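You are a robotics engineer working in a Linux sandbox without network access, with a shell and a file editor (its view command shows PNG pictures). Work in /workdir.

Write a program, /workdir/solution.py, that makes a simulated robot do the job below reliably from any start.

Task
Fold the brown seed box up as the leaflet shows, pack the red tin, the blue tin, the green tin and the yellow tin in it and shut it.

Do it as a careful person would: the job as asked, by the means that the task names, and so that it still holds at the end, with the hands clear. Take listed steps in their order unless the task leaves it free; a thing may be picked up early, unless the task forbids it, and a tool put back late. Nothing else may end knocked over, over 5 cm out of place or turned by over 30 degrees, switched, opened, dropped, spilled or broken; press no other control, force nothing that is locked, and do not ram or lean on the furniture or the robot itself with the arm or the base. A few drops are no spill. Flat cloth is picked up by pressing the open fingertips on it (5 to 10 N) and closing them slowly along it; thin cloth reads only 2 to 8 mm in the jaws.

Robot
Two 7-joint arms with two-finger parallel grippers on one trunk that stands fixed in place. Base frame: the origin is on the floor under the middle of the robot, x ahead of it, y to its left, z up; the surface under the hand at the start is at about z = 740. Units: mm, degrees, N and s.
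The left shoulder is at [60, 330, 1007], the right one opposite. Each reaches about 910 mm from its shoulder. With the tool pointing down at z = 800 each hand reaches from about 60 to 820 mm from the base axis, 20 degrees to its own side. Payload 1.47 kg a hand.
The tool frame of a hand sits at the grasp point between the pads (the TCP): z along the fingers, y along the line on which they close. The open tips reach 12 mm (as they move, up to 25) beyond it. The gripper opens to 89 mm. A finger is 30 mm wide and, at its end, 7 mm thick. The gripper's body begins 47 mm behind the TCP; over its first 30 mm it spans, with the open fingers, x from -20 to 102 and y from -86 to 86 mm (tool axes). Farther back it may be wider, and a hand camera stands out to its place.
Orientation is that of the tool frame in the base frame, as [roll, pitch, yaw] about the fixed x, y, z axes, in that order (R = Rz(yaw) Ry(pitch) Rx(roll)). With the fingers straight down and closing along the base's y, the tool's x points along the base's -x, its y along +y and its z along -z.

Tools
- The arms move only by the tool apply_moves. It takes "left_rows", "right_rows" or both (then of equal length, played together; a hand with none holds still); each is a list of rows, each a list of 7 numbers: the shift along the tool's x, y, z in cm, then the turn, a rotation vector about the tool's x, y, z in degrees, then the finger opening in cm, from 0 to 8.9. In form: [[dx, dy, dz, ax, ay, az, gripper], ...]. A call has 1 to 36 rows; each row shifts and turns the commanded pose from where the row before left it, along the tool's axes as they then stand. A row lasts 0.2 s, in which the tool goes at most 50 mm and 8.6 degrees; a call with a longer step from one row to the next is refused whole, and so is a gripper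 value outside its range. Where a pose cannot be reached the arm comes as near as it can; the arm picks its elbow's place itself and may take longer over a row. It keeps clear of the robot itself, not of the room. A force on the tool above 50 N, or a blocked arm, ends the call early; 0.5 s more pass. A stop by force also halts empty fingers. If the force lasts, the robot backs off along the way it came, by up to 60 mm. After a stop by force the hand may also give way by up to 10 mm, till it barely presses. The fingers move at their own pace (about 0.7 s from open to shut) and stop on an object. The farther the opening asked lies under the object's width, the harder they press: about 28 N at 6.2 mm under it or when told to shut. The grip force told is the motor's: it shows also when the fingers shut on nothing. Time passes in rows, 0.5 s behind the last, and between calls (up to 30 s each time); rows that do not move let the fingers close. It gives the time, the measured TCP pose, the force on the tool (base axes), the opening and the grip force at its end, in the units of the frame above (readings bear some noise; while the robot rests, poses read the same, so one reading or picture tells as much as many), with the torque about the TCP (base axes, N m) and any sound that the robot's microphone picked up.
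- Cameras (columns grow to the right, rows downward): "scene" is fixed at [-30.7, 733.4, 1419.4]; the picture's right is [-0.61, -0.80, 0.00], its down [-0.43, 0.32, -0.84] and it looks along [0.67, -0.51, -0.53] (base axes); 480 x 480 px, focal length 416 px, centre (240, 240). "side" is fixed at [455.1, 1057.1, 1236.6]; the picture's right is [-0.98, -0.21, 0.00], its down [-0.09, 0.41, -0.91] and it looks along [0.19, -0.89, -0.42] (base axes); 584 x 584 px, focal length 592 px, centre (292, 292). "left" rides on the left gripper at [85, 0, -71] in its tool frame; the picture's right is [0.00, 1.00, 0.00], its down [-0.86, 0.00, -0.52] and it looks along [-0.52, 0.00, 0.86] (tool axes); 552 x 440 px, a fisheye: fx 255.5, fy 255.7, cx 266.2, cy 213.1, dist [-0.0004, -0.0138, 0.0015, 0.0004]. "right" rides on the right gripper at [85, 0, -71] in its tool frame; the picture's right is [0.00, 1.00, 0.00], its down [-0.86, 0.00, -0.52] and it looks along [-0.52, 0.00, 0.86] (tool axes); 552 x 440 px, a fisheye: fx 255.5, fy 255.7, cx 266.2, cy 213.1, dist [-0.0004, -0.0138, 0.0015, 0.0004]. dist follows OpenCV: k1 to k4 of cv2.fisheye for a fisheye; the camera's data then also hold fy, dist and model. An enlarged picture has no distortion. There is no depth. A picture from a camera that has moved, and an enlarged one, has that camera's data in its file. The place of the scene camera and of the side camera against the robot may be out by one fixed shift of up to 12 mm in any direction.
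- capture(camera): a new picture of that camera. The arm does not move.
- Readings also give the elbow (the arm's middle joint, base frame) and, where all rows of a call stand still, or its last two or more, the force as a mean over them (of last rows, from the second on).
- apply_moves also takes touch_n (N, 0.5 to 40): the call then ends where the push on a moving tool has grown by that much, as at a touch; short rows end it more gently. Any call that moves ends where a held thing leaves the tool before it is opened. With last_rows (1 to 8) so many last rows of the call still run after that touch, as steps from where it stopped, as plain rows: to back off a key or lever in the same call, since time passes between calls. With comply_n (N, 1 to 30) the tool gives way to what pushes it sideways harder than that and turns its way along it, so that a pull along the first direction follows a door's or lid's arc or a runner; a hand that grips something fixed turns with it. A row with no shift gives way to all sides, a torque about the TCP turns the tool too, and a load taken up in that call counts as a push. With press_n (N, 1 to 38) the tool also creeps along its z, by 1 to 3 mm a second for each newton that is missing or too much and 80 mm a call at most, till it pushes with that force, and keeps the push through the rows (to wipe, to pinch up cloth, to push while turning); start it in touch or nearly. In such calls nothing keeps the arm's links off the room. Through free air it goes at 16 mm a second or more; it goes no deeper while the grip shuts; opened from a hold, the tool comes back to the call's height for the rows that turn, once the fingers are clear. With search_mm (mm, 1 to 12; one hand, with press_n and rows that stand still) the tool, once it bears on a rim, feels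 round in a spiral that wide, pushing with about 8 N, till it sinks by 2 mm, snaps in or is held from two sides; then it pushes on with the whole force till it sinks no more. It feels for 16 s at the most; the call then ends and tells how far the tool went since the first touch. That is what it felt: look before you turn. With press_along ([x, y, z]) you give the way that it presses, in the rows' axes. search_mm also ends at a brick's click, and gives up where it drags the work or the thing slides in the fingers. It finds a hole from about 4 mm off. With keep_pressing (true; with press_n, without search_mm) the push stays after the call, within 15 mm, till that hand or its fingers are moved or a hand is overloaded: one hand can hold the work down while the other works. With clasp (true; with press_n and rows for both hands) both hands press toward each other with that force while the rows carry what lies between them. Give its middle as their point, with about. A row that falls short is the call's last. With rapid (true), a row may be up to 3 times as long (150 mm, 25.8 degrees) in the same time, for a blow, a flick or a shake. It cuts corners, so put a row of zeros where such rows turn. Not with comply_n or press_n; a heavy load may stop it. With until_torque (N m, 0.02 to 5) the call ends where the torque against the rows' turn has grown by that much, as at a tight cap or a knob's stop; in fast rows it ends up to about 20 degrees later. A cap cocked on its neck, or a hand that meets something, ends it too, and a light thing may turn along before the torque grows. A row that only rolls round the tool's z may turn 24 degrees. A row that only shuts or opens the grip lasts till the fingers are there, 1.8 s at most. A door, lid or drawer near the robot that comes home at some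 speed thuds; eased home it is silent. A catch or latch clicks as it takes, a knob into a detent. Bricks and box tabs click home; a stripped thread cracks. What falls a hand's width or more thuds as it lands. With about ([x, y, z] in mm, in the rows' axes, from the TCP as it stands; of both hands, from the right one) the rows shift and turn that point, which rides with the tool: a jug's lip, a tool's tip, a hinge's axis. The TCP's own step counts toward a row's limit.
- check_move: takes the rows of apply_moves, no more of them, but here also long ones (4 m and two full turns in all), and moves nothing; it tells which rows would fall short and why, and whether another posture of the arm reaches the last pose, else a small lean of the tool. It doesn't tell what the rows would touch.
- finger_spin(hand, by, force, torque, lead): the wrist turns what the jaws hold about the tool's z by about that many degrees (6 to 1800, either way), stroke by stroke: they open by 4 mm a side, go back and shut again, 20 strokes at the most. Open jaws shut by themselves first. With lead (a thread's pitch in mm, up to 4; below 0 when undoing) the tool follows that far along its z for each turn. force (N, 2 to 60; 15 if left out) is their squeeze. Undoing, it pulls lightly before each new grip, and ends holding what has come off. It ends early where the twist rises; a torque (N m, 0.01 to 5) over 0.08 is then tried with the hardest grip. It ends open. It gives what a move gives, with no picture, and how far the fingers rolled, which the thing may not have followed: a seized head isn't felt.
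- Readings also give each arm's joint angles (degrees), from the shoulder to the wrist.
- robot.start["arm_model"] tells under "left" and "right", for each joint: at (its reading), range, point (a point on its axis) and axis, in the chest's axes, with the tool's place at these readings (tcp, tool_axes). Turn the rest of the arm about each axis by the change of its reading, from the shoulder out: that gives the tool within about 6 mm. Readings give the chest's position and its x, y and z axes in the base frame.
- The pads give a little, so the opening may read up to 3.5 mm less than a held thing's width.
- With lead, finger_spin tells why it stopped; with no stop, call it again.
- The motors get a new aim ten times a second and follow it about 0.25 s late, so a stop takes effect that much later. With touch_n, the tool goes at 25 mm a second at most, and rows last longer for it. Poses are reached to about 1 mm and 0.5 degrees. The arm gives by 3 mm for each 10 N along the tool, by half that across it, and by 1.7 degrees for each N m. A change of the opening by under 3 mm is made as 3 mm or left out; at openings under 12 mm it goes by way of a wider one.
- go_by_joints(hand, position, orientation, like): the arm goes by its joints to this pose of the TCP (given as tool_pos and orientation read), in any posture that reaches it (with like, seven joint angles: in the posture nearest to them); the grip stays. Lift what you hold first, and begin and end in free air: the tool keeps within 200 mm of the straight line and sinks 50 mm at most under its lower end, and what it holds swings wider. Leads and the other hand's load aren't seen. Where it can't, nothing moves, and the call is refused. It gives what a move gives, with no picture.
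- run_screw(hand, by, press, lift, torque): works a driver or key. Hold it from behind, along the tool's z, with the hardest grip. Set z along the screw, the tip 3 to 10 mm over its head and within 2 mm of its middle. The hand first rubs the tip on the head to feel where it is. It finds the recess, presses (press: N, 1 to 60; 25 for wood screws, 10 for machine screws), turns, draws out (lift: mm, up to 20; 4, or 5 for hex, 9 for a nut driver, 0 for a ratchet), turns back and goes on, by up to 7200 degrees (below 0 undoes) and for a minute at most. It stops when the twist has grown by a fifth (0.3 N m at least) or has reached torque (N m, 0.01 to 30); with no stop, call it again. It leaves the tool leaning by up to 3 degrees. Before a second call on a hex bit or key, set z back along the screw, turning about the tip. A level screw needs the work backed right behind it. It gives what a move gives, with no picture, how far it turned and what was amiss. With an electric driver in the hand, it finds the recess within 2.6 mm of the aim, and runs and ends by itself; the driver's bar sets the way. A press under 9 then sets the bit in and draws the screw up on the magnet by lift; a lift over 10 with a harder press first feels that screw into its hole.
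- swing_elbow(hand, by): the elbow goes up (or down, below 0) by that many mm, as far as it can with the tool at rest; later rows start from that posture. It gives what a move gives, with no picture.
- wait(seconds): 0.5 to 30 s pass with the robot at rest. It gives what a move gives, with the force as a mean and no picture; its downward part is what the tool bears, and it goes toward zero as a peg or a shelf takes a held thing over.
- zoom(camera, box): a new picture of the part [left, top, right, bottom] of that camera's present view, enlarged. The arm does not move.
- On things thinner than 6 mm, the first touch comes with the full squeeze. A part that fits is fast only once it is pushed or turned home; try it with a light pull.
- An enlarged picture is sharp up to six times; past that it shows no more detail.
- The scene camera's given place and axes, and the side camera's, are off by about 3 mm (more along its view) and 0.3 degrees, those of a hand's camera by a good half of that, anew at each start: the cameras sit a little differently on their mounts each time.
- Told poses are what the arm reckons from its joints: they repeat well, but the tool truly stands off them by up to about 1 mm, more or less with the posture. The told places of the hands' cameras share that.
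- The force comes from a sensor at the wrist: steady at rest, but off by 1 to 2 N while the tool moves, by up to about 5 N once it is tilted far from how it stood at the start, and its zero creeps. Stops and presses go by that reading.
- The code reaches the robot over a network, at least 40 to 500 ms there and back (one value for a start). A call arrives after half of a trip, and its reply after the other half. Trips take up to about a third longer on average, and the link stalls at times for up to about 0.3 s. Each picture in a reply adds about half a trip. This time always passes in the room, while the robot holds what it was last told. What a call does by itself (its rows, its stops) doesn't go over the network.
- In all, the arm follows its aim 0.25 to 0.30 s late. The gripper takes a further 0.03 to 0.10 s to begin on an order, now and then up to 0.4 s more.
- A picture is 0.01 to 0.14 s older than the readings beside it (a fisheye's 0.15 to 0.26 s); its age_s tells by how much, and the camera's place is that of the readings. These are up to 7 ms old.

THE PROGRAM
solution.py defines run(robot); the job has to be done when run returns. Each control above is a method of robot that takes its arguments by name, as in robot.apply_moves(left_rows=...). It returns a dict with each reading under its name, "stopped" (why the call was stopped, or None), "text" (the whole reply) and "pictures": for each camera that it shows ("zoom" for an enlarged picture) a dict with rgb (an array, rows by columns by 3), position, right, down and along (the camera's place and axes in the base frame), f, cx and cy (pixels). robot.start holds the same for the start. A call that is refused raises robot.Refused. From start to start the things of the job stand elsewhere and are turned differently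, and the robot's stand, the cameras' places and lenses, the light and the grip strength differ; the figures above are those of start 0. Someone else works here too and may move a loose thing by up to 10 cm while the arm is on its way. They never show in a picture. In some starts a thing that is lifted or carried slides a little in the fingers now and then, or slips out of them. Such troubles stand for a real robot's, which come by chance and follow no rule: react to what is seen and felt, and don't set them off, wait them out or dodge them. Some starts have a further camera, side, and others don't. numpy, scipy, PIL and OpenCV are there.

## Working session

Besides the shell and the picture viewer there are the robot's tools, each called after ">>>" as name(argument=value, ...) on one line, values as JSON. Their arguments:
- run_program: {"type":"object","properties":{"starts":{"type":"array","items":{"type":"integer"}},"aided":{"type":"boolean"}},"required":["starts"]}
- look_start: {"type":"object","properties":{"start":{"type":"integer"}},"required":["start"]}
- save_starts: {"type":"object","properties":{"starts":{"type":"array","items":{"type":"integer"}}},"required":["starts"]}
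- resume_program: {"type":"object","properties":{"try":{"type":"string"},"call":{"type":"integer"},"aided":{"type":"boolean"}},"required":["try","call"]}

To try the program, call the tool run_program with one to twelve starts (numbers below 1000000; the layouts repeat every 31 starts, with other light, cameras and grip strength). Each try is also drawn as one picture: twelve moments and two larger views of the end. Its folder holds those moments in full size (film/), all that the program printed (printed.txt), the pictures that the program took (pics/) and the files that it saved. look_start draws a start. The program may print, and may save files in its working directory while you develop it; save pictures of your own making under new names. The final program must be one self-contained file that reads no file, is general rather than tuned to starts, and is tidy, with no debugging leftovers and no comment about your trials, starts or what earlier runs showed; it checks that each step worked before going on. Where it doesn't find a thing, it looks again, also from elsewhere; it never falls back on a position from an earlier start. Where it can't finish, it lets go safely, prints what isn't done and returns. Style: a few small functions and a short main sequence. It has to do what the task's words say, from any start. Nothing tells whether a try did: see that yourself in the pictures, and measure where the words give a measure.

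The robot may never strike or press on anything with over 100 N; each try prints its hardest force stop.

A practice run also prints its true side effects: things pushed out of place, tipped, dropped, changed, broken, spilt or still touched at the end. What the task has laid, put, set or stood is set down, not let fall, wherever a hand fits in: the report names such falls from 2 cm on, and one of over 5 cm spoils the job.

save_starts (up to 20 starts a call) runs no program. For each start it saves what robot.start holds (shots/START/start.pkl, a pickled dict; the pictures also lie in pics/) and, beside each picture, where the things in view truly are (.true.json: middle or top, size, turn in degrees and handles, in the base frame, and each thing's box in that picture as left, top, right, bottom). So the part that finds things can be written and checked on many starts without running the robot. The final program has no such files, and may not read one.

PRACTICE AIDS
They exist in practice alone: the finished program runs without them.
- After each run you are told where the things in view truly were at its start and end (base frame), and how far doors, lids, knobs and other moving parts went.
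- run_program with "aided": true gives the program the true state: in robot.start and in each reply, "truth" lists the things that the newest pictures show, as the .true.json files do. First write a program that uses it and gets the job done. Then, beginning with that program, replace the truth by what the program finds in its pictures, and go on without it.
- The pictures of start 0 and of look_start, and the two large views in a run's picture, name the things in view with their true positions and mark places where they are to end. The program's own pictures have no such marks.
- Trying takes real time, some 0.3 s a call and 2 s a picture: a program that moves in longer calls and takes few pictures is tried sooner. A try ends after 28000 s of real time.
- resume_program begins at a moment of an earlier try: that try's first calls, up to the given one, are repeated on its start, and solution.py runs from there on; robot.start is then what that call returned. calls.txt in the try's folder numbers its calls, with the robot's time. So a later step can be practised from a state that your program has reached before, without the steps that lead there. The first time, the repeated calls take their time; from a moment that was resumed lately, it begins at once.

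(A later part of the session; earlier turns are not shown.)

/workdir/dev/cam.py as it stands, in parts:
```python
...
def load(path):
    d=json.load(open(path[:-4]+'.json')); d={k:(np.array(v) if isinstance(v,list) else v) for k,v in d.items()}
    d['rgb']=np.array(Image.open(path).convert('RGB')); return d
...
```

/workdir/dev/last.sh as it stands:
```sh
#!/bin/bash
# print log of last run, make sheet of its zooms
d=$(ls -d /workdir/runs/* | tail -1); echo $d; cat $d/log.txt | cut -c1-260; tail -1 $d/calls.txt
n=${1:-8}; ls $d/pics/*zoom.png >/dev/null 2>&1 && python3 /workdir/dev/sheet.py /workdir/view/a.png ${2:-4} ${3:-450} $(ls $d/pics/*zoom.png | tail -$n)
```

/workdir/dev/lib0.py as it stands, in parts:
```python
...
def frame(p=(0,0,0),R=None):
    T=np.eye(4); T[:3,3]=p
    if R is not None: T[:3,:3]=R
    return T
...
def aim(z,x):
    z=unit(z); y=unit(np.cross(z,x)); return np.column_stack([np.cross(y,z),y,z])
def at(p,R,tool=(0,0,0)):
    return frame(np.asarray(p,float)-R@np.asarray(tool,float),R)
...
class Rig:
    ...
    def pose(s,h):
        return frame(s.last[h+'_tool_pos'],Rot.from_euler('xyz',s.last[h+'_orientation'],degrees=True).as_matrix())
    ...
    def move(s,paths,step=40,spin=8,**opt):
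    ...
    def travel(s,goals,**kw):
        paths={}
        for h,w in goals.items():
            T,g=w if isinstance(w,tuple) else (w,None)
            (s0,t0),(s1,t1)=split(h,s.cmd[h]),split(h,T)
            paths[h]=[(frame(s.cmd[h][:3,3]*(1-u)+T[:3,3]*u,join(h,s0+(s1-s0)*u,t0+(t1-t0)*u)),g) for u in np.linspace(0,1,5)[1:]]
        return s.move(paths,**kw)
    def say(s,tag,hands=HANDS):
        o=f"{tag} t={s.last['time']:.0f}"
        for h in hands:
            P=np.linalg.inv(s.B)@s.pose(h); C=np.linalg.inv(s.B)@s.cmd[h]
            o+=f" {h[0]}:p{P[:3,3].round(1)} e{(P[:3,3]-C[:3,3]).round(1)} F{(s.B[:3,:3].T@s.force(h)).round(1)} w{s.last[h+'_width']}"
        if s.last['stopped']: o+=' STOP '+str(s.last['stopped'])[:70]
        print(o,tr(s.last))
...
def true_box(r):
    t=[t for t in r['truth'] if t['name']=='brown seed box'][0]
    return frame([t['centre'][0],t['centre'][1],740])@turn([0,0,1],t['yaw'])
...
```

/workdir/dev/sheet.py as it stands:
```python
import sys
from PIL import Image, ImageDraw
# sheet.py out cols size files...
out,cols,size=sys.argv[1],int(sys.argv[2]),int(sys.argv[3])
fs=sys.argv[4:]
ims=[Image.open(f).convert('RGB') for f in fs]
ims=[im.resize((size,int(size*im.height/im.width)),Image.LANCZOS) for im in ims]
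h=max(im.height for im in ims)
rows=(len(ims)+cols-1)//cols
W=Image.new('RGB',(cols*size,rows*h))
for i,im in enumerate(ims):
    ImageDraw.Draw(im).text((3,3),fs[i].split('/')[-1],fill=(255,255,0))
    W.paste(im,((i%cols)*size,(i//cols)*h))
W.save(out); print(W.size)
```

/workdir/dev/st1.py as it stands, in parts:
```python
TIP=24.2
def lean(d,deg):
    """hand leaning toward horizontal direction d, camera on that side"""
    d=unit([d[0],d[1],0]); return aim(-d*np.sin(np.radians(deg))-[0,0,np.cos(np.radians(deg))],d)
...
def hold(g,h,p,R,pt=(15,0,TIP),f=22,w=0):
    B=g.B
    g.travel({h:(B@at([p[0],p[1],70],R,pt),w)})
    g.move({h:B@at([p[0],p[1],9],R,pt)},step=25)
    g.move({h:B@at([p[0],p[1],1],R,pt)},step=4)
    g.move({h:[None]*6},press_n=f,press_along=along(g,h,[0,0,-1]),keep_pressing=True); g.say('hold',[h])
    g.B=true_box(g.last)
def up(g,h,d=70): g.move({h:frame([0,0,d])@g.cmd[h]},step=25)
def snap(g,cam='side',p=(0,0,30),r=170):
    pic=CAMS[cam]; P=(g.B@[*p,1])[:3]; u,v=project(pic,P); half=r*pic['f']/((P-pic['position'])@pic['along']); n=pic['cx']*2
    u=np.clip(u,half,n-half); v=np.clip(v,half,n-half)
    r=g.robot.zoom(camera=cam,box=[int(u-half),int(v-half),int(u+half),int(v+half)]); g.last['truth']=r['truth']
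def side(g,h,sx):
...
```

View /workdir/view/a.png

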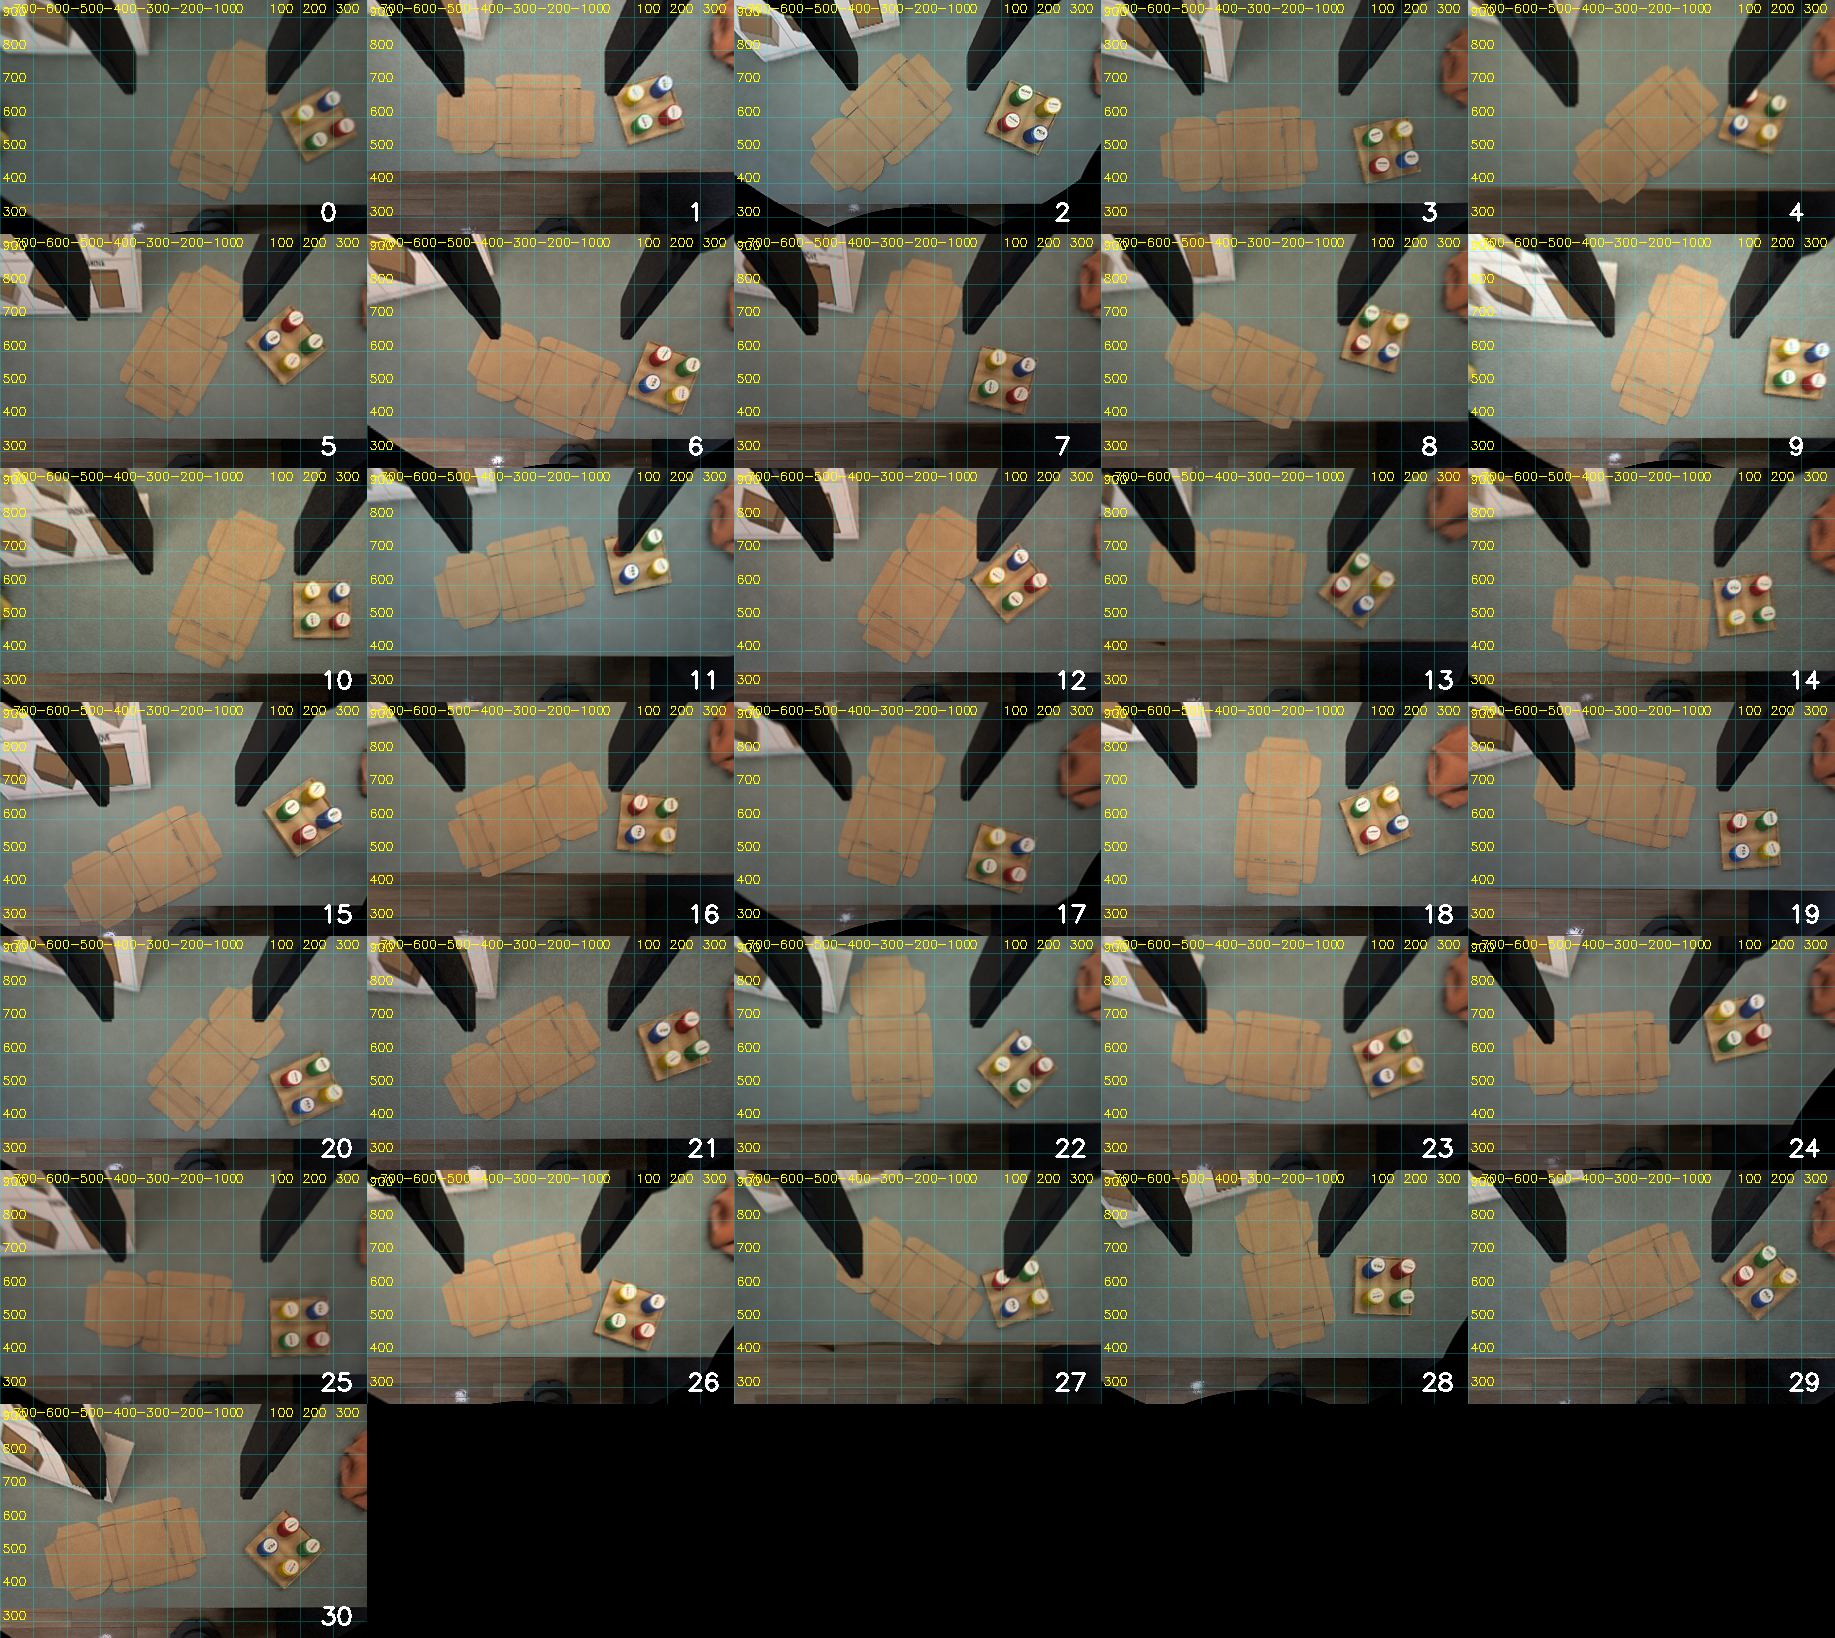

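```bash
cd /workdir
python3 - <<'E'
s=open('dev/st1.py').read()
s=s[:s.index('def ear')]
s+='''def tilt(tx,ty,x):
    """hand leaning tx deg toward +x, ty deg toward +y; camera toward x"""
    return aim([-np.tan(np.radians(tx)),-np.tan(np.radians(ty)),-1],[x[0],x[1],0])
def ear(g,h,sx,sy,top):
    B=g.B; R=tilt(sx*15,15 if sy<0 else 0,[sx,0]); r=36 if sy<0 else 33
    def P(ph,back=0,z=18):
        a=np.radians(ph); u=np.array([-sx*np.sin(a),sy*np.cos(a),0]); n=np.array([sx*np.cos(a),sy*np.sin(a),0])
        off=np.interp(ph,[70,110],[14,-20])
        hx=np.interp(ph,[60,130],[83,90])
        return B@at(np.array([sx*(hx+off),sy*(73.2+7),z])+u*r+n*(1.5+back),R,[0,0,TIP])
    g.travel({h:P(0,18,65)})
    g.move({h:P(0,18)},step=25)
    for t in range(30,top+1,10):
        g.move({h:P(t)},step=8)
        if t%30==0 or t>130: g.say(f'ear{t}',[h])
    g.move({h:[None]*4+[P(top-20),P(top-40),P(top-40,0,65)]},step=15); g.say('free',[h])
def begin(robot):
    global CAMS
    import sys,os; sys.stdout=open('log.txt','w',buffering=1)
    CAMS=pickle.load(open('/workdir/shots/18/start.pkl','rb'))['pictures']
    g=Rig(robot); g.B=true_box(g.last); return g
'''
open('dev/st1.py','w').write(s)
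E
cat > dev/e1.py <<'E'
def run(robot):
    g=begin(robot)
    ear(g,'left',-1,-1,180); snap(g)
    ear(g,'left',-1,1,170); snap(g)
E
cat dev/lib0.py dev/st1.py dev/e1.py > solution.py
```

```text
(no output)
```

>>> resume_program(try="017_start18", call=21, aided=true)

```text
start 18: the program ran to its end; ended at 94 s after 39 calls; force stops 0; side effects: swap box is still touched; picture: runs/018_start18/film.png
truly, at the start (base frame, mm): brown seed box middle [543.0, 171.0, 741.0], turned -94.0 degrees; tin middle [543.0, -95.0, 758.0], turned -81.0 degrees; brown seed box inside top [545.0, 171.0, 743.0], turned -94.0 degrees; tin middle [573.0, -174.0, 758.0], turned -72.0 degrees; tin middle [622.0, -66.0, 758.0], turned -63.0 degrees; tin middle [651.0, -144.0, 758.0], turned -54.0 degrees; tin board middle [597.0, -120.0, 745.0], turned -69.0 degrees; brown seed box wall top middle [420.0, 180.0, 741.0], turned to -0.0 degrees (shut 90.0, open 0.0); brown seed box front wall middle [445.0, 179.0, 741.0], turned to -0.0 degrees (shut 90.0, open 0.0); brown seed box inner wall middle [396.0, 182.0, 741.0], turned to 0.0 degrees (shut 90.0, open 0.0); brown seed box left front ear middle [451.0, 281.0, 741.0], turned to -0.0 degrees (shut 90.0, open 0.0); brown seed box right front ear middle [435.0, 76.0, 741.0], turned to -0.0 degrees (shut 90.0, open 0.0); brown seed box left side middle [551.0, 274.0, 741.0], turned to 0.0 degrees (shut 90.0, open 0.0); brown seed box right side middle [535.0, 68.0, 741.0], turned to 0.0 degrees (shut 90.0, open 0.0); brown seed box back wall middle [641.0, 163.0, 741.0], turned to -0.0 degrees (shut 90.0, open 0.0); brown seed box left back ear middle [648.0, 266.0, 741.0], turned to 0.0 degrees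 (shut 90.0, open 0.0)
truly, at the end (base frame, mm): brown seed box middle [378.0, 183.0, 741.0], turned -90.0 degrees; tin middle [543.0, -95.0, 758.0], turned -81.0 degrees; brown seed box inside top [380.0, 183.0, 743.0], turned -90.0 degrees; tin middle [573.0, -174.0, 758.0], turned -72.0 degrees; tin middle [622.0, -66.0, 758.0], turned -63.0 degrees; tin middle [651.0, -144.0, 758.0], turned -54.0 degrees; brown seed box left back ear middle [452.0, 251.0, 771.0], turned to 90.2 degrees (shut 90.0, open 0.0); brown seed box right side middle [378.0, 79.0, 742.0], turned to 0.0 degrees (shut 90.0, open 0.0); brown seed box back wall middle [477.0, 182.0, 741.0], turned to 0.0 degrees (shut 90.0, open 0.0); brown seed box left side middle [379.0, 274.0, 761.0], turned to 64.0 degrees (shut 90.0, open 0.0); brown seed box front wall middle [280.0, 183.0, 741.0], turned to -0.1 degrees (shut 90.0, open 0.0); brown seed box left front ear middle [308.0, 249.0, 773.0], turned to 95.3 degrees (shut 90.0, open 0.0); brown seed box right back ear middle [476.0, 79.0, 742.0], turned to 0.0 degrees (shut 90.0, open 0.0); brown seed box wall top middle [255.0, 183.0, 741.0], turned to -0.0 degrees (shut 90.0, open 0.0); brown seed box right front ear middle [278.0, 80.0, 742.0], turned to 0.0 degrees (shut 90.0, open 0.0); brown seed box inner wall middle [231.0, 183.0, 741.0], turned to -0.0 degrees (shut 90.0, open 0.0)
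truly, parts that move: brown seed box wall top turns from 90 (shut) to 0 (open) degrees: -0 at the start, -0 to -0 on the way, -0 at the end; brown seed box front wall turns from 90 (shut) to 0 (open) degrees: -0 at the start, -0.1 to -0 on the way, -0.1 at the end; brown seed box inner wall turns from 90 (shut) to 0 (open) degrees: 0 at the start, 0 to 0 on the way, -0 at the end; brown seed box left front ear turns from 90 (shut) to 0 (open) degrees: -0 at the start, -0 to 172 on the way, 95.3 at the end; brown seed box right front ear turns from 90 (shut) to 0 (open) degrees: -0 at the start, -0 to -0 on the way, 0 at the end; brown seed box left side turns from 90 (shut) to 0 (open) degrees: 0 at the start, 0 to 133.8 on the way, 64 at the end; brown seed box right side turns from 90 (shut) to 0 (open) degrees: 0 at the start, 0 to 0 on the way, 0 at the end; brown seed box back wall turns from 90 (shut) to 0 (open) degrees: -0 at the start, -0 to -0 on the way, 0 at the end
```

```bash
cd /workdir; dev/last.sh 2 2 480
```

```text
/workdir/runs/018_start18
ear30 t=49 l:p[ -85.3 -105.8   41.2] e[1.1 0.3 0.6] F[-1.3 -0.3 -0.9] w0.0 box[376, 181, 741],-90,0 LFE=33 LS=84
ear60 t=52 l:p[-72.  -93.4  40.7] e[0.6 0.  0.1] F[-1.2 -1.6 -0.1] w0.0 box[376, 181, 741],-90,0 LFE=76 LS=87
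ear90 t=56 l:p[-51.8 -75.4  40.3] e[ 1.3  0.2 -0.3] F[-0.2 -1.   0.6] w0.0 box[377, 181, 741],-90,0 LFE=116 LS=81
ear120 t=60 l:p[-42.6 -57.4  40.7] e[0.5 0.  0.1] F[ 0.1 -0.8 -0.1] w0.0 box[378, 182, 741],-90,0 LFE=127 LS=73
ear140 t=62 l:p[-50.9 -47.3  41.2] e[0.9 0.2 0.6] F[ 0.3 -1.   0.1] w0.0 box[378, 182, 741],-90,0 LFE=139 LS=68
ear150 t=63 l:p[-55.9 -43.4  40.6] e[ 0.9  0.3 -0. ] F[ 0.8 -0.4  0.1] w0.0 box[378, 182, 741],-90,0 LFE=145 LS=65
ear160 t=64 l:p[-61.5 -40.4  40.5] e[ 0.8  0.4 -0.1] F[ 0.6 -0.9 -0.3] w0.0 box[378, 182, 741],-90,0 LFE=154 LS=64
ear170 t=65 l:p[-67.7 -38.9  41.2] e[0.6 0.  0.6] F[ 0.6 -0.3 -0.3] w0.0 box[378, 182, 741],-90,0 LFE=163 LS=64
ear180 t=66 l:p[-73.9 -38.1  41.3] e[0.7 0.  0.7] F[1.1 0.1 0.1] w0.0 box[378, 182, 741],-90,0 LFE=172 LS=63
free t=69 l:p[-51.  -47.1  88.4] e[0.8 0.4 0.8] F[-0.  -0.2 -0.2] w0.0 box[378, 182, 741],-90,0 LFE=97 LS=62
ear30 t=75 l:p[-87.8 110.1  41.9] e[0.3 0.6 0.5] F[-1.2  0.   0. ] w0.0 box[378, 182, 741],-90,0 LBE=37 LS=77 LFE=95
ear60 t=78 l:p[-75.3  99.1  41.3] e[ 0.1  1.1 -0.1] F[-0.4  0.7 -0.4] w0.0 box[378, 182, 741],-90,0 LBE=69 LS=78 LFE=95
ear90 t=82 l:p[-55.7  82.3  41.5] e[0.6 0.6 0.1] F[-0.2  0.7 -0.2] w0.0 box[378, 182, 741],-90,0 LBE=107 LS=79 LFE=95
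ear120 t=85 l:p[-45.4  65.8  41.7] e[0.5 0.8 0.3] F[0.3 0.1 0. ] w0.0 box[378, 182, 741],-90,0 LBE=122 LS=73 LFE=95
ear140 t=87 l:p[-53.5  55.8  41.4] e[ 0.4 -0.1  0. ] F[ 0.5 -0.  -0.2] w0.0 box[378, 182, 741],-90,0 LBE=139 LS=68 LFE=95
ear150 t=88 l:p[-58.1  52.9  41.3] e[ 0.4  0.5 -0.1] F[ 0.6 -0.2 -0.6] w0.0 box[378, 182, 741],-90,0 LBE=147 LS=65 LFE=95
ear160 t=90 l:p[-63.1  50.4  41.4] e[0.5 0.7 0. ] F[ 0.3 -0.   0.4] w0.0 box[378, 183, 741],-90,0 LBE=155 LS=64 LFE=95
ear170 t=91 l:p[-68.8  48.3  41.6] e[0.3 0.3 0.2] F[ 0.9 -0.  -0.2] w0.0 box[378, 183, 741],-90,0 LBE=164 LS=64 LFE=95
free t=93 l:p[-50.2  61.1  88. ] e[-0.2  1.  -0.4] F[ 0.1 -0.3 -0.2] w0.0 box[378, 183, 741],-90,0 LBE=91 LS=64 LFE=95
60 93.7 s zoom
(960, 480)
```

```bash
cd /workdir
python3 - <<'E'
s=open('dev/st1.py').read()
a=s.index('    for t in range(30,top+1,10):'); b=s.index('def begin')
s=s[:a]+'''    g.move({h:[P(t) for t in range(0,top+1,10)]+[None]*2+[P(top-20),P(top-40),P(top-40,0,65)]},step=15); g.say('ear',[h])
def front(g,h,top=100):
    B=g.B; R=lean([1,0],45)
    def P(th,x=62,back=0):
        a=np.radians(th); u=np.array([0,-np.cos(a),np.sin(a)]); n=np.array([0,-np.sin(a),-np.cos(a)])
        return B@at(np.array([x,-76.5-10,1.5-20])+u*np.interp(th,[0,60],[22,42])+n*(1.5+back),R,[-15,0,TIP])
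    g.travel({h:(frame([0,0,100])@P(0,95),0)})
    g.move({h:[P(0,95,5),P(0,62,5)]},step=20); snap(g)
    for t in range(0,top+1,20):
        g.move({h:[P(t-10),P(t)]},step=8); g.say(f'fw{t}',[h])
    snap(g)
    g.move({h:[P(t) for t in range(top,39,-10)]+[P(40,110,5),frame([0,0,110])@P(40,110,5)]},step=15); g.say('free',[h]); snap(g)
'''+s[b:]
open('dev/st1.py','w').write(s)
E
cat > dev/e1.py <<'E'
def run(robot):
    g=begin(robot)
    up(g,'right',50); g.travel({'right':g.B@at([135,-58,70],lean([1,0],25),[0,0,TIP])})
    hold(g,'left',[-17,50],lean([-.6,.8],22))
    side(g,'right',1)
    ear(g,'right',1,-1,170)
    ear(g,'right',1,1,170); snap(g)
    up(g,'right',30)
    front(g,'right')
E
cat dev/lib0.py dev/st1.py dev/e1.py > solution.py
```

```text
(no output)
```

>>> resume_program(try="018_start18", call=60, aided=true)

```text
start 18: the program crashed; ended at 114 s after 9 calls; force stops 0; side effects: swap box is still touched; swap box right side is still touched; picture: runs/019_start18/film.png
truly, at the start (base frame, mm): brown seed box middle [543.0, 171.0, 741.0], turned -94.0 degrees; tin middle [543.0, -95.0, 758.0], turned -81.0 degrees; brown seed box inside top [545.0, 171.0, 743.0], turned -94.0 degrees; tin middle [573.0, -174.0, 758.0], turned -72.0 degrees; tin middle [622.0, -66.0, 758.0], turned -63.0 degrees; tin middle [651.0, -144.0, 758.0], turned -54.0 degrees; tin board middle [597.0, -120.0, 745.0], turned -69.0 degrees; brown seed box wall top middle [420.0, 180.0, 741.0], turned to -0.0 degrees (shut 90.0, open 0.0); brown seed box front wall middle [445.0, 179.0, 741.0], turned to -0.0 degrees (shut 90.0, open 0.0); brown seed box inner wall middle [396.0, 182.0, 741.0], turned to 0.0 degrees (shut 90.0, open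 0.0); brown seed box left front ear middle [451.0, 281.0, 741.0], turned to -0.0 degrees (shut 90.0, open 0.0); brown seed box right front ear middle [435.0, 76.0, 741.0], turned to -0.0 degrees (shut 90.0, open 0.0); brown seed box left side middle [551.0, 274.0, 741.0], turned to 0.0 degrees (shut 90.0, open 0.0); brown seed box right side middle [535.0, 68.0, 741.0], turned to 0.0 degrees (shut 90.0, open 0.0); brown seed box back wall middle [641.0, 163.0, 741.0], turned to -0.0 degrees (shut 90.0, open 0.0); brown seed box left back ear middle [648.0, 266.0, 741.0], turned to 0.0 degrees (shut 90.0, open 0.0)
truly, at the end (base frame, mm): brown seed box middle [383.0, 193.0, 741.0], turned -97.0 degrees; tin middle [543.0, -95.0, 758.0], turned -81.0 degrees; brown seed box inside top [385.0, 192.0, 743.0], turned -97.0 degrees; tin middle [573.0, -174.0, 758.0], turned -72.0 degrees; tin middle [622.0, -66.0, 758.0], turned -63.0 degrees; tin middle [651.0, -144.0, 758.0], turned -54.0 degrees; brown seed box right front ear middle [273.0, 115.0, 761.0], turned to 0.0 degrees (shut 90.0, open 0.0); brown seed box right side middle [372.0, 103.0, 761.0], turned to 66.4 degrees (shut 90.0, open 0.0); brown seed box back wall middle [481.0, 181.0, 742.0], turned to 0.0 degrees (shut 90.0, open 0.0); brown seed box left back ear middle [464.0, 252.0, 771.0], turned to 90.1 degrees (shut 90.0, open 0.0); brown seed box left side middle [394.0, 283.0, 761.0], turned to 64.0 degrees (shut 90.0, open 0.0); brown seed box right back ear middle [469.0, 91.0, 761.0], turned to 0.0 degrees (shut 90.0, open 0.0); brown seed box front wall middle [286.0, 205.0, 741.0], turned to -0.1 degrees (shut 90.0, open 0.0); brown seed box left front ear middle [321.0, 267.0, 773.0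], turned to 95.2 degrees (shut 90.0, open 0.0); brown seed box wall top middle [261.0, 208.0, 741.0], turned to -0.0 degrees (shut 90.0, open 0.0); brown seed box inner wall middle [237.0, 211.0, 741.0], turned to -0.0 degrees (shut 90.0, open 0.0)
truly, parts that move: brown seed box wall top turns from 90 (shut) to 0 (open) degrees: -0 at the start, -0 to -0 on the way, -0 at the end; brown seed box front wall turns from 90 (shut) to 0 (open) degrees: -0 at the start, -0.1 to -0 on the way, -0.1 at the end; brown seed box inner wall turns from 90 (shut) to 0 (open) degrees: 0 at the start, 0 to 0 on the way, -0 at the end; brown seed box left front ear turns from 90 (shut) to 0 (open) degrees: -0 at the start, -0 to 172 on the way, 95.2 at the end; brown seed box right front ear turns from 90 (shut) to 0 (open) degrees: -0 at the start, -0 to -0 on the way, 0 at the end; brown seed box left side turns from 90 (shut) to 0 (open) degrees: 0 at the start, 0 to 88.8 on the way, 64 at the end; brown seed box right side turns from 90 (shut) to 0 (open) degrees: 0 at the start, 0 to 66.4 on the way, 66.4 at the end; brown seed box back wall turns from 90 (shut) to 0 (open) degrees: -0 at the start, -0 to -0 on the way, 0 at the end
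Traceback (most recent call last):
  File "solution.py", line 164, in run
    side(g,'right',1)
    ~~~~^^^^^^^^^^^^^
  File "solution.py", line 129, in side
    g.move({h:[P(t) for t in np.arange(0,141,7)]+[None]*5}); g.say('side',[h])
    ~~~~~~^^^^^^^^^^^^^^^^^^^^^^^^^^^^^^^^^^^^^^^^^^^^^^^^^
  File "solution.py", line 69, in move
    if d>15 or a>6: print(s.last['text']); raise RuntimeError(f'short {h} {d} {a}')
                                           ^^^^^^^^^^^^^^^^^^^^^^^^^^^^^^^^^^^^^^^^
RuntimeError: short right 16.533736344302685 1.1649155408016156
```

```bash
cd /workdir; dev/last.sh 4 4 400
```

```text
/workdir/runs/019_start18
hold t=104 l:p[-13.5  46.3  30.4] e[0. 0. 0.] F[-2.2 -8.8 21.7] w0.0 box[378, 182, 741],-90,0 LBE=90 LS=64 LFE=95
time: 113.7
left_tool_pos: [430.7, 200.0, 770.7]
left_orientation: [179.6, 21.1, 37.0]
left_wrist_force: [0.2, 7.9, 21.0]
left_mean force: [0.11, 7.87, 21.05]
left_still pressing with: 22
left_torque: [0.28, -0.13, 0.01]
left_width: 0.0
left_gripper_force: 22.2
left_joint angles: [31.4, 17.1, -19.4, 131.8, 28.8, 50.0, 27.0]
left_elbow: [182.9, 275.9, 1273.0]
right_tool_pos: [315.0, 91.4, 764.3]
right_orientation: [179.2, 24.1, -90.2]
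right_wrist_force: [-2.7, -7.8, -0.4]
right_mean force: [-2.52, -8.22, -0.23]
right_torque: [-0.04, 0.04, 0.03]
right_width: 0.0
right_gripper_force: 22.8
right_joint angles: [117.1, 38.5, -61.2, 131.3, 90.8, 41.8, 78.7]
right_elbow: [9.0, -129.1, 1220.9]
right joints allow a turn about the tool's z of: [90.0, -250.0]
chest position: [-0.0, 0.0, 1007.0]
chest axes: [[1.0, 0.0, 0.0004], [0.0, 1.0, 0.0001], [-0.0004, -0.0001, 1.0]]
69 113.7 s apply_moves
(1600, 400)
```

View /workdir/runs/019_start18/film.png

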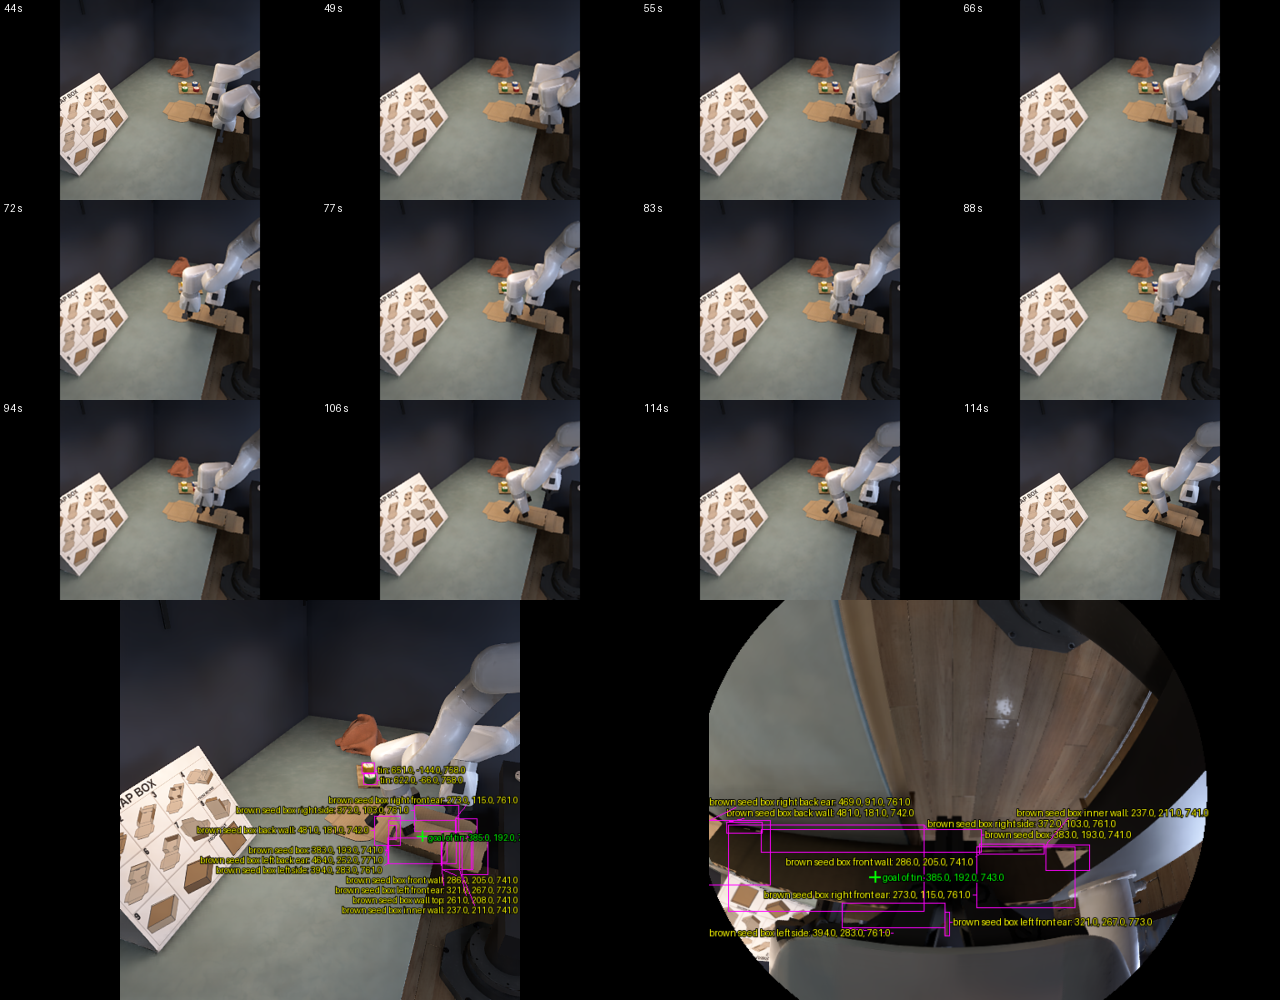

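```bash
cd /workdir; python3 - <<'E'
s=open('dev/st1.py').read()
s=s.replace("def up(g,h,d=70): g.move({h:frame([0,0,d])@g.cmd[h]},step=25)","def up(g,h,d=70): g.move({h:frame([0,0,d])@g.cmd[h]},step=25); g.say('up',[h]); g.cmd[h]=g.pose(h)")
open('dev/st1.py','w').write(s)
E
cat dev/lib0.py dev/st1.py dev/e1.py > solution.py
```

```text
(no output)
```

>>> resume_program(try="018_start18", call=60, aided=true)

```text
start 18: the program ran to its end; ended at 156 s after 30 calls; force stops 0; side effects: swap box is still touched; picture: runs/020_start18/film.png
truly, at the start (base frame, mm): brown seed box middle [543.0, 171.0, 741.0], turned -94.0 degrees; tin middle [543.0, -95.0, 758.0], turned -81.0 degrees; brown seed box inside top [545.0, 171.0, 743.0], turned -94.0 degrees; tin middle [573.0, -174.0, 758.0], turned -72.0 degrees; tin middle [622.0, -66.0, 758.0], turned -63.0 degrees; tin middle [651.0, -144.0, 758.0], turned -54.0 degrees; tin board middle [597.0, -120.0, 745.0], turned -69.0 degrees; brown seed box wall top middle [420.0, 180.0, 741.0], turned to -0.0 degrees (shut 90.0, open 0.0); brown seed box front wall middle [445.0, 179.0, 741.0], turned to -0.0 degrees (shut 90.0, open 0.0); brown seed box inner wall middle [396.0, 182.0, 741.0], turned to 0.0 degrees (shut 90.0, open 0.0); brown seed box left front ear middle [451.0, 281.0, 741.0], turned to -0.0 degrees (shut 90.0, open 0.0); brown seed box right front ear middle [435.0, 76.0, 741.0], turned to -0.0 degrees (shut 90.0, open 0.0); brown seed box left side middle [551.0, 274.0, 741.0], turned to 0.0 degrees (shut 90.0, open 0.0); brown seed box right side middle [535.0, 68.0, 741.0], turned to 0.0 degrees (shut 90.0, open 0.0); brown seed box back wall middle [641.0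, 163.0, 741.0], turned to -0.0 degrees (shut 90.0, open 0.0); brown seed box left back ear middle [648.0, 266.0, 741.0], turned to 0.0 degrees (shut 90.0, open 0.0)
truly, at the end (base frame, mm): brown seed box middle [386.0, 183.0, 741.0], turned -91.0 degrees; tin middle [543.0, -95.0, 758.0], turned -81.0 degrees; brown seed box inside top [387.0, 183.0, 743.0], turned -91.0 degrees; tin middle [573.0, -174.0, 758.0], turned -72.0 degrees; tin middle [622.0, -66.0, 758.0], turned -63.0 degrees; tin middle [651.0, -144.0, 758.0], turned -54.0 degrees; brown seed box left back ear middle [460.0, 250.0, 771.0], turned to 90.1 degrees (shut 90.0, open 0.0); brown seed box back wall middle [484.0, 181.0, 742.0], turned to 0.1 degrees (shut 90.0, open 0.0); brown seed box left side middle [387.0, 274.0, 761.0], turned to 64.0 degrees (shut 90.0, open 0.0); brown seed box right back ear middle [460.0, 111.0, 772.0], turned to 85.2 degrees (shut 90.0, open 0.0); brown seed box right side middle [384.0, 91.0, 761.0], turned to 61.7 degrees (shut 90.0, open 0.0); brown seed box right front ear middle [309.0, 116.0, 773.0], turned to 83.6 degrees (shut 90.0, open 0.0); brown seed box left front ear middle [316.0, 250.0, 773.0], turned to 95.2 degrees (shut 90.0, open 0.0); brown seed box front wall middle [294.0, 184.0, 757.0], turned to 46.2 degrees (shut 90.0, open 0.0); brown seed box lid middle [577.0, 180.0, 742.0], turned to -0.1 degrees (shut 90.0, open 0.0); brown seed box inner wall middle [260.0, 185.0, 793.0], turned to -0.0 degrees (shut 90.0, open 0.0)
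truly, parts that move: brown seed box wall top turns from 90 (shut) to 0 (open) degrees: -0 at the start, -0 to -0 on the way, -0 at the end; brown seed box front wall turns from 90 (shut) to 0 (open) degrees: -0 at the start, -0.1 to 91.7 on the way, 46.2 at the end; brown seed box inner wall turns from 90 (shut) to 0 (open) degrees: 0 at the start, 0 to 0 on the way, -0 at the end; brown seed box left front ear turns from 90 (shut) to 0 (open) degrees: -0 at the start, -0 to 95.3 on the way, 95.2 at the end; brown seed box right front ear turns from 90 (shut) to 0 (open) degrees: -0 at the start, -0 to 92.7 on the way, 83.6 at the end; brown seed box left side turns from 90 (shut) to 0 (open) degrees: 0 at the start, 0 to 64 on the way, 64 at the end; brown seed box right side turns from 90 (shut) to 0 (open) degrees: 0 at the start, 0 to 128.1 on the way, 61.7 at the end; brown seed box back wall turns from 90 (shut) to 0 (open) degrees: -0 at the start, -0 to 5.2 on the way, 0.1 at the end
```

```bash
cd /workdir; dev/last.sh 4 4 400
```

```text
/workdir/runs/020_start18
up t=95 r:p[22.   6.2 66.3] e[  1.9  -4.4 -14.2] F[-0.3  0.5 -0.1] w0.0 box[377, 182, 741],-90,0 LBE=90 LS=64 LFE=95
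hold t=104 l:p[-13.5  46.3  30.7] e[0. 0. 0.] F[-2.  -8.9 21.9] w0.0 box[378, 182, 741],-90,0 LBE=90 LS=64 LFE=95
side t=114 r:p[ 83.6 -56.3  41.1] e[0.8 1.7 3.1] F[2.1 0.1 4.2] w0.0 box[381, 184, 741],-92,0 LBE=90 RS=128 LS=64 LFE=95
free t=116 r:p[128.9 -58.2  40.9] e[ 0.6 -0.2  0.4] F[-0.2  0.2 -0.3] w0.0 box[381, 184, 741],-92,0 LBE=90 RS=68 LS=64 LFE=95
ear t=125 r:p[ 47.9 -51.7  88.1] e[0.4 0.4 0.5] F[-0.5  0.  -0.7] w0.0 box[386, 183, 741],-91,0 RFE=85 LBE=90 LS=64 RS=60 LFE=95
ear t=135 r:p[51.1 60.4 89.2] e[1.1 0.3 0.8] F[-0.3  0.2 -0.5] w0.0 box[386, 183, 741],-91,0 LBE=90 RBE=86 LS=64 RS=62 LFE=95 RFE=84
up t=137 r:p[ 50.7  59.9 118.5] e[ 0.7 -0.2  0.1] F[-0.2  0.1 -0.4] w0.0 box[386, 183, 741],-91,0 LBE=90 LS=64 RBE=85 RS=62 LFE=95 RFE=84
fw0 t=144 r:p[  89.6 -108.2  -13.9] e[-0.1  0.3 -0.4] F[ 0.2 -0.2 -0.4] w0.0 box[386, 182, 741],-91,0 LBE=90 RFE=84 LS=64 RBE=85 RS=62 LFE=95
fw20 t=145 r:p[  90.9 -112.9   -3.8] e[ 1.2  1.1 -0.2] F[ 2.1  1.2 -3. ] w0.0 box[386, 182, 741],-91,0 LBE=90 RFE=84 LS=64 RBE=85 FW=8 RS=62 LFE=95
fw40 t=146 r:p[  90.6 -114.9    9.2] e[ 0.9 -0.4 -0.4] F[ 2.5 -0.6 -3.6] w0.0 box[385, 183, 745],-91,2 RFE=84 LBE=90 BW=2 LS=64 RBE=85 FW=14 RS=62 LFE=95
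fw60 t=148 r:p[  90.6 -110.9   23.1] e[ 0.9 -2.1 -0.5] F[ 3.3 -4.1 -3.6] w0.0 box[386, 183, 748],-91,5 RFE=84 LBE=90 BW=5 LS=64 RBE=85 FW=20 RS=62 LFE=95
fw80 t=149 r:p[ 90.8 -98.7  28.2] e[ 1.1 -3.4 -0.9] F[ 5.  -6.  -3.3] w0.0 box[385, 183, 745],-91,2 RFE=84 LBE=90 BW=2 LS=64 RBE=85 FW=53 RS=62 LFE=95
fw100 t=150 r:p[ 89.4 -84.4  29.8] e[-0.3 -3.7  0.2] F[ 3.2 -7.1 -0.9] w0.0 box[386, 183, 741],-91,0 RFE=93 LBE=90 LS=64 RBE=85 RS=62 FW=92 LFE=95
free t=155 r:p[ 137.8 -117.5  116.6] e[0.1 0.2 0.9] F[-0.1  0.  -0.4] w0.0 box[386, 183, 741],-91,0 LBE=90 LS=64 RBE=85 RS=62 RFE=84 LFE=95 FW=46
90 155.5 s zoom
(1600, 400)
```

View /workdir/view/a.png

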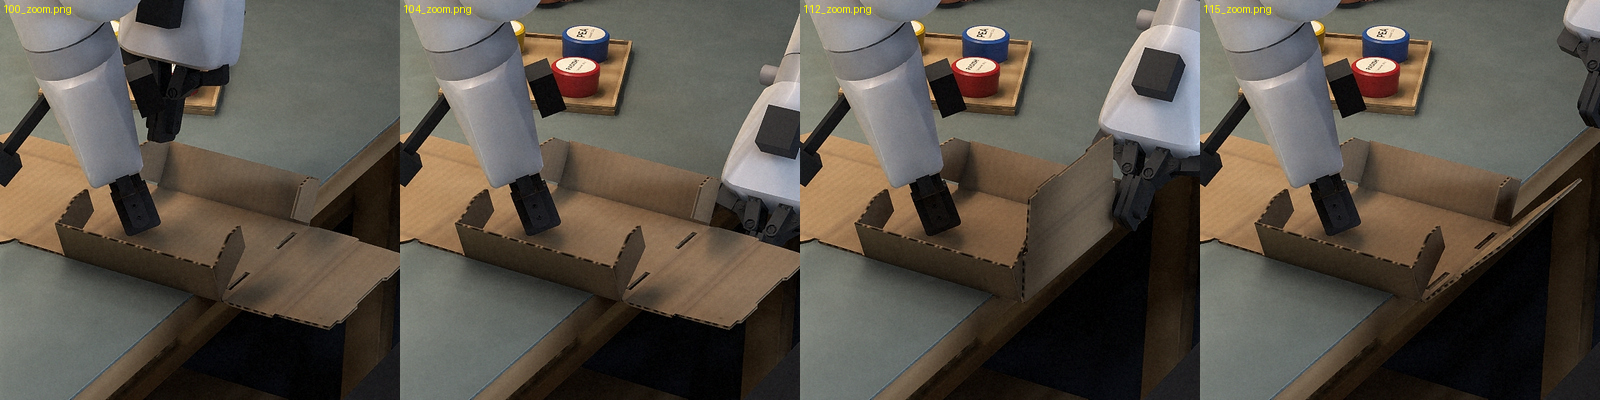

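```bash
cd /workdir
cat >> dev/st1.py <<'E'
def tipz(w): return np.interp(w,[0,10,20,30,45,60,75,89],[24.2,24.9,25.1,24.9,23.3,21,17,12.1])
E
cat > dev/e1.py <<'E'
def run(robot):
    g=begin(robot); h='right'; B=g.B; R=tilt(0,0,[1,0])
    def P(y,z,w=36): return (B@at([0,y,z],R,[0,-(w/2+3.5),tipz(w)]),w)
    g.travel({h:P(-160,110,10)})
    g.move({h:[P(-160,58,10),P(-120,62,10),P(-90,72,36)]},step=12); g.say('up',[h])
    for a in range(100,-1,-20):
        c,s=np.cos(np.radians(a)),np.sin(np.radians(a))
        g.move({h:P(-73+35*c,45+33*s)},step=6); g.say(f'a{a}',[h])
        if a in (60,20): snap(g,p=(0,-40,30),r=130)
    for z in (35,25,15):
        g.move({h:P(-38,z)},step=5); g.say(f'z{z}',[h])
    snap(g,p=(0,-40,30),r=130)
    for w in (30,24,18,12,8):
        g.move({h:[P(-78+w+3.5,10,w)]*2},step=5); g.say(f'w{w}',[h])
    snap(g,p=(0,-40,30),r=130)
E
cat dev/lib0.py dev/st1.py dev/e1.py > solution.py
```

```text
(no output)
```

>>> resume_program(try="020_start18", call=90, aided=true)

```text
start 18: the program ran to its end; ended at 184 s after 20 calls; force stops 0; side effects: swap box is still touched; swap box front is still touched; swap box roll is still touched; swap box inner is still touched; picture: runs/021_start18/film.png
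truly, at the start (base frame, mm): brown seed box middle [543.0, 171.0, 741.0], turned -94.0 degrees; tin middle [543.0, -95.0, 758.0], turned -81.0 degrees; brown seed box inside top [545.0, 171.0, 743.0], turned -94.0 degrees; tin middle [573.0, -174.0, 758.0], turned -72.0 degrees; tin middle [622.0, -66.0, 758.0], turned -63.0 degrees; tin middle [651.0, -144.0, 758.0], turned -54.0 degrees; tin board middle [597.0, -120.0, 745.0], turned -69.0 degrees; brown seed box wall top middle [420.0, 180.0, 741.0], turned to -0.0 degrees (shut 90.0, open 0.0); brown seed box front wall middle [445.0, 179.0, 741.0], turned to -0.0 degrees (shut 90.0, open 0.0); brown seed box inner wall middle [396.0, 182.0, 741.0], turned to 0.0 degrees (shut 90.0, open 0.0); brown seed box left front ear middle [451.0, 281.0, 741.0], turned to -0.0 degrees (shut 90.0, open 0.0); brown seed box right front ear middle [435.0, 76.0, 741.0], turned to -0.0 degrees (shut 90.0, open 0.0); brown seed box left side middle [551.0, 274.0, 741.0], turned to 0.0 degrees (shut 90.0, open 0.0); brown seed box right side middle [535.0, 68.0, 741.0], turned to 0.0 degrees (shut 90.0, open 0.0); brown seed box back wall middle [641.0, 163.0, 741.0], turned to -0.0 degrees (shut 90.0, open 0.0); brown seed box left back ear middle [648.0, 266.0, 741.0], turned to 0.0 degrees (shut 90.0, open 0.0)
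truly, at the end (base frame, mm): brown seed box middle [385.0, 182.0, 741.0], turned -91.0 degrees; tin middle [543.0, -95.0, 758.0], turned -81.0 degrees; brown seed box inside top [387.0, 182.0, 743.0], turned -91.0 degrees; tin middle [573.0, -174.0, 758.0], turned -72.0 degrees; tin middle [622.0, -66.0, 758.0], turned -63.0 degrees; tin middle [651.0, -144.0, 758.0], turned -54.0 degrees; brown seed box wall top middle [317.0, 184.0, 786.0], turned to 59.0 degrees (shut 90.0, open 0.0); brown seed box front wall middle [312.0, 184.0, 763.0], turned to 97.0 degrees (shut 90.0, open 0.0); brown seed box inner wall middle [341.0, 183.0, 792.0], turned to 8.9 degrees (shut 90.0, open 0.0); brown seed box back wall middle [484.0, 181.0, 742.0], turned to 0.0 degrees (shut 90.0, open 0.0); brown seed box left back ear middle [460.0, 254.0, 773.0], turned to 90.1 degrees (shut 90.0, open 0.0); brown seed box left front ear middle [332.0, 261.0, 770.0], turned to 133.5 degrees (shut 90.0, open 0.0); brown seed box right front ear middle [329.0, 106.0, 770.0], turned to 133.2 degrees (shut 90.0, open 0.0); brown seed box left side middle [387.0, 276.0, 759.0], turned to 56.1 degrees (shut 90.0, open 0.0); brown seed box right back ear middle [459.0, 107.0, 773.0], turned to 85.2 degrees (shut 90.0, open 0.0); brown seed box right side middle [384.0, 88.0, 759.0], turned to 54.8 degrees (shut 90.0, open 0.0)
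truly, parts that move: brown seed box wall top turns from 90 (shut) to 0 (open) degrees: -0 at the start, -0 to 59 on the way, 59 at the end; brown seed box front wall turns from 90 (shut) to 0 (open) degrees: -0 at the start, -0.1 to 112.4 on the way, 97 at the end; brown seed box inner wall turns from 90 (shut) to 0 (open) degrees: 0 at the start, 0 to 12 on the way, 8.9 at the end; brown seed box left front ear turns from 90 (shut) to 0 (open) degrees: -0 at the start, -0 to 150.7 on the way, 133.5 at the end; brown seed box right front ear turns from 90 (shut) to 0 (open) degrees: -0 at the start, -0 to 148.2 on the way, 133.2 at the end; brown seed box left side turns from 90 (shut) to 0 (open) degrees: 0 at the start, 0 to 64 on the way, 56.1 at the end; brown seed box right side turns from 90 (shut) to 0 (open) degrees: 0 at the start, 0 to 128.1 on the way, 54.8 at the end; brown seed box back wall turns from 90 (shut) to 0 (open) degrees: -0 at the start, -0 to 5.2 on the way, 0 at the end
```

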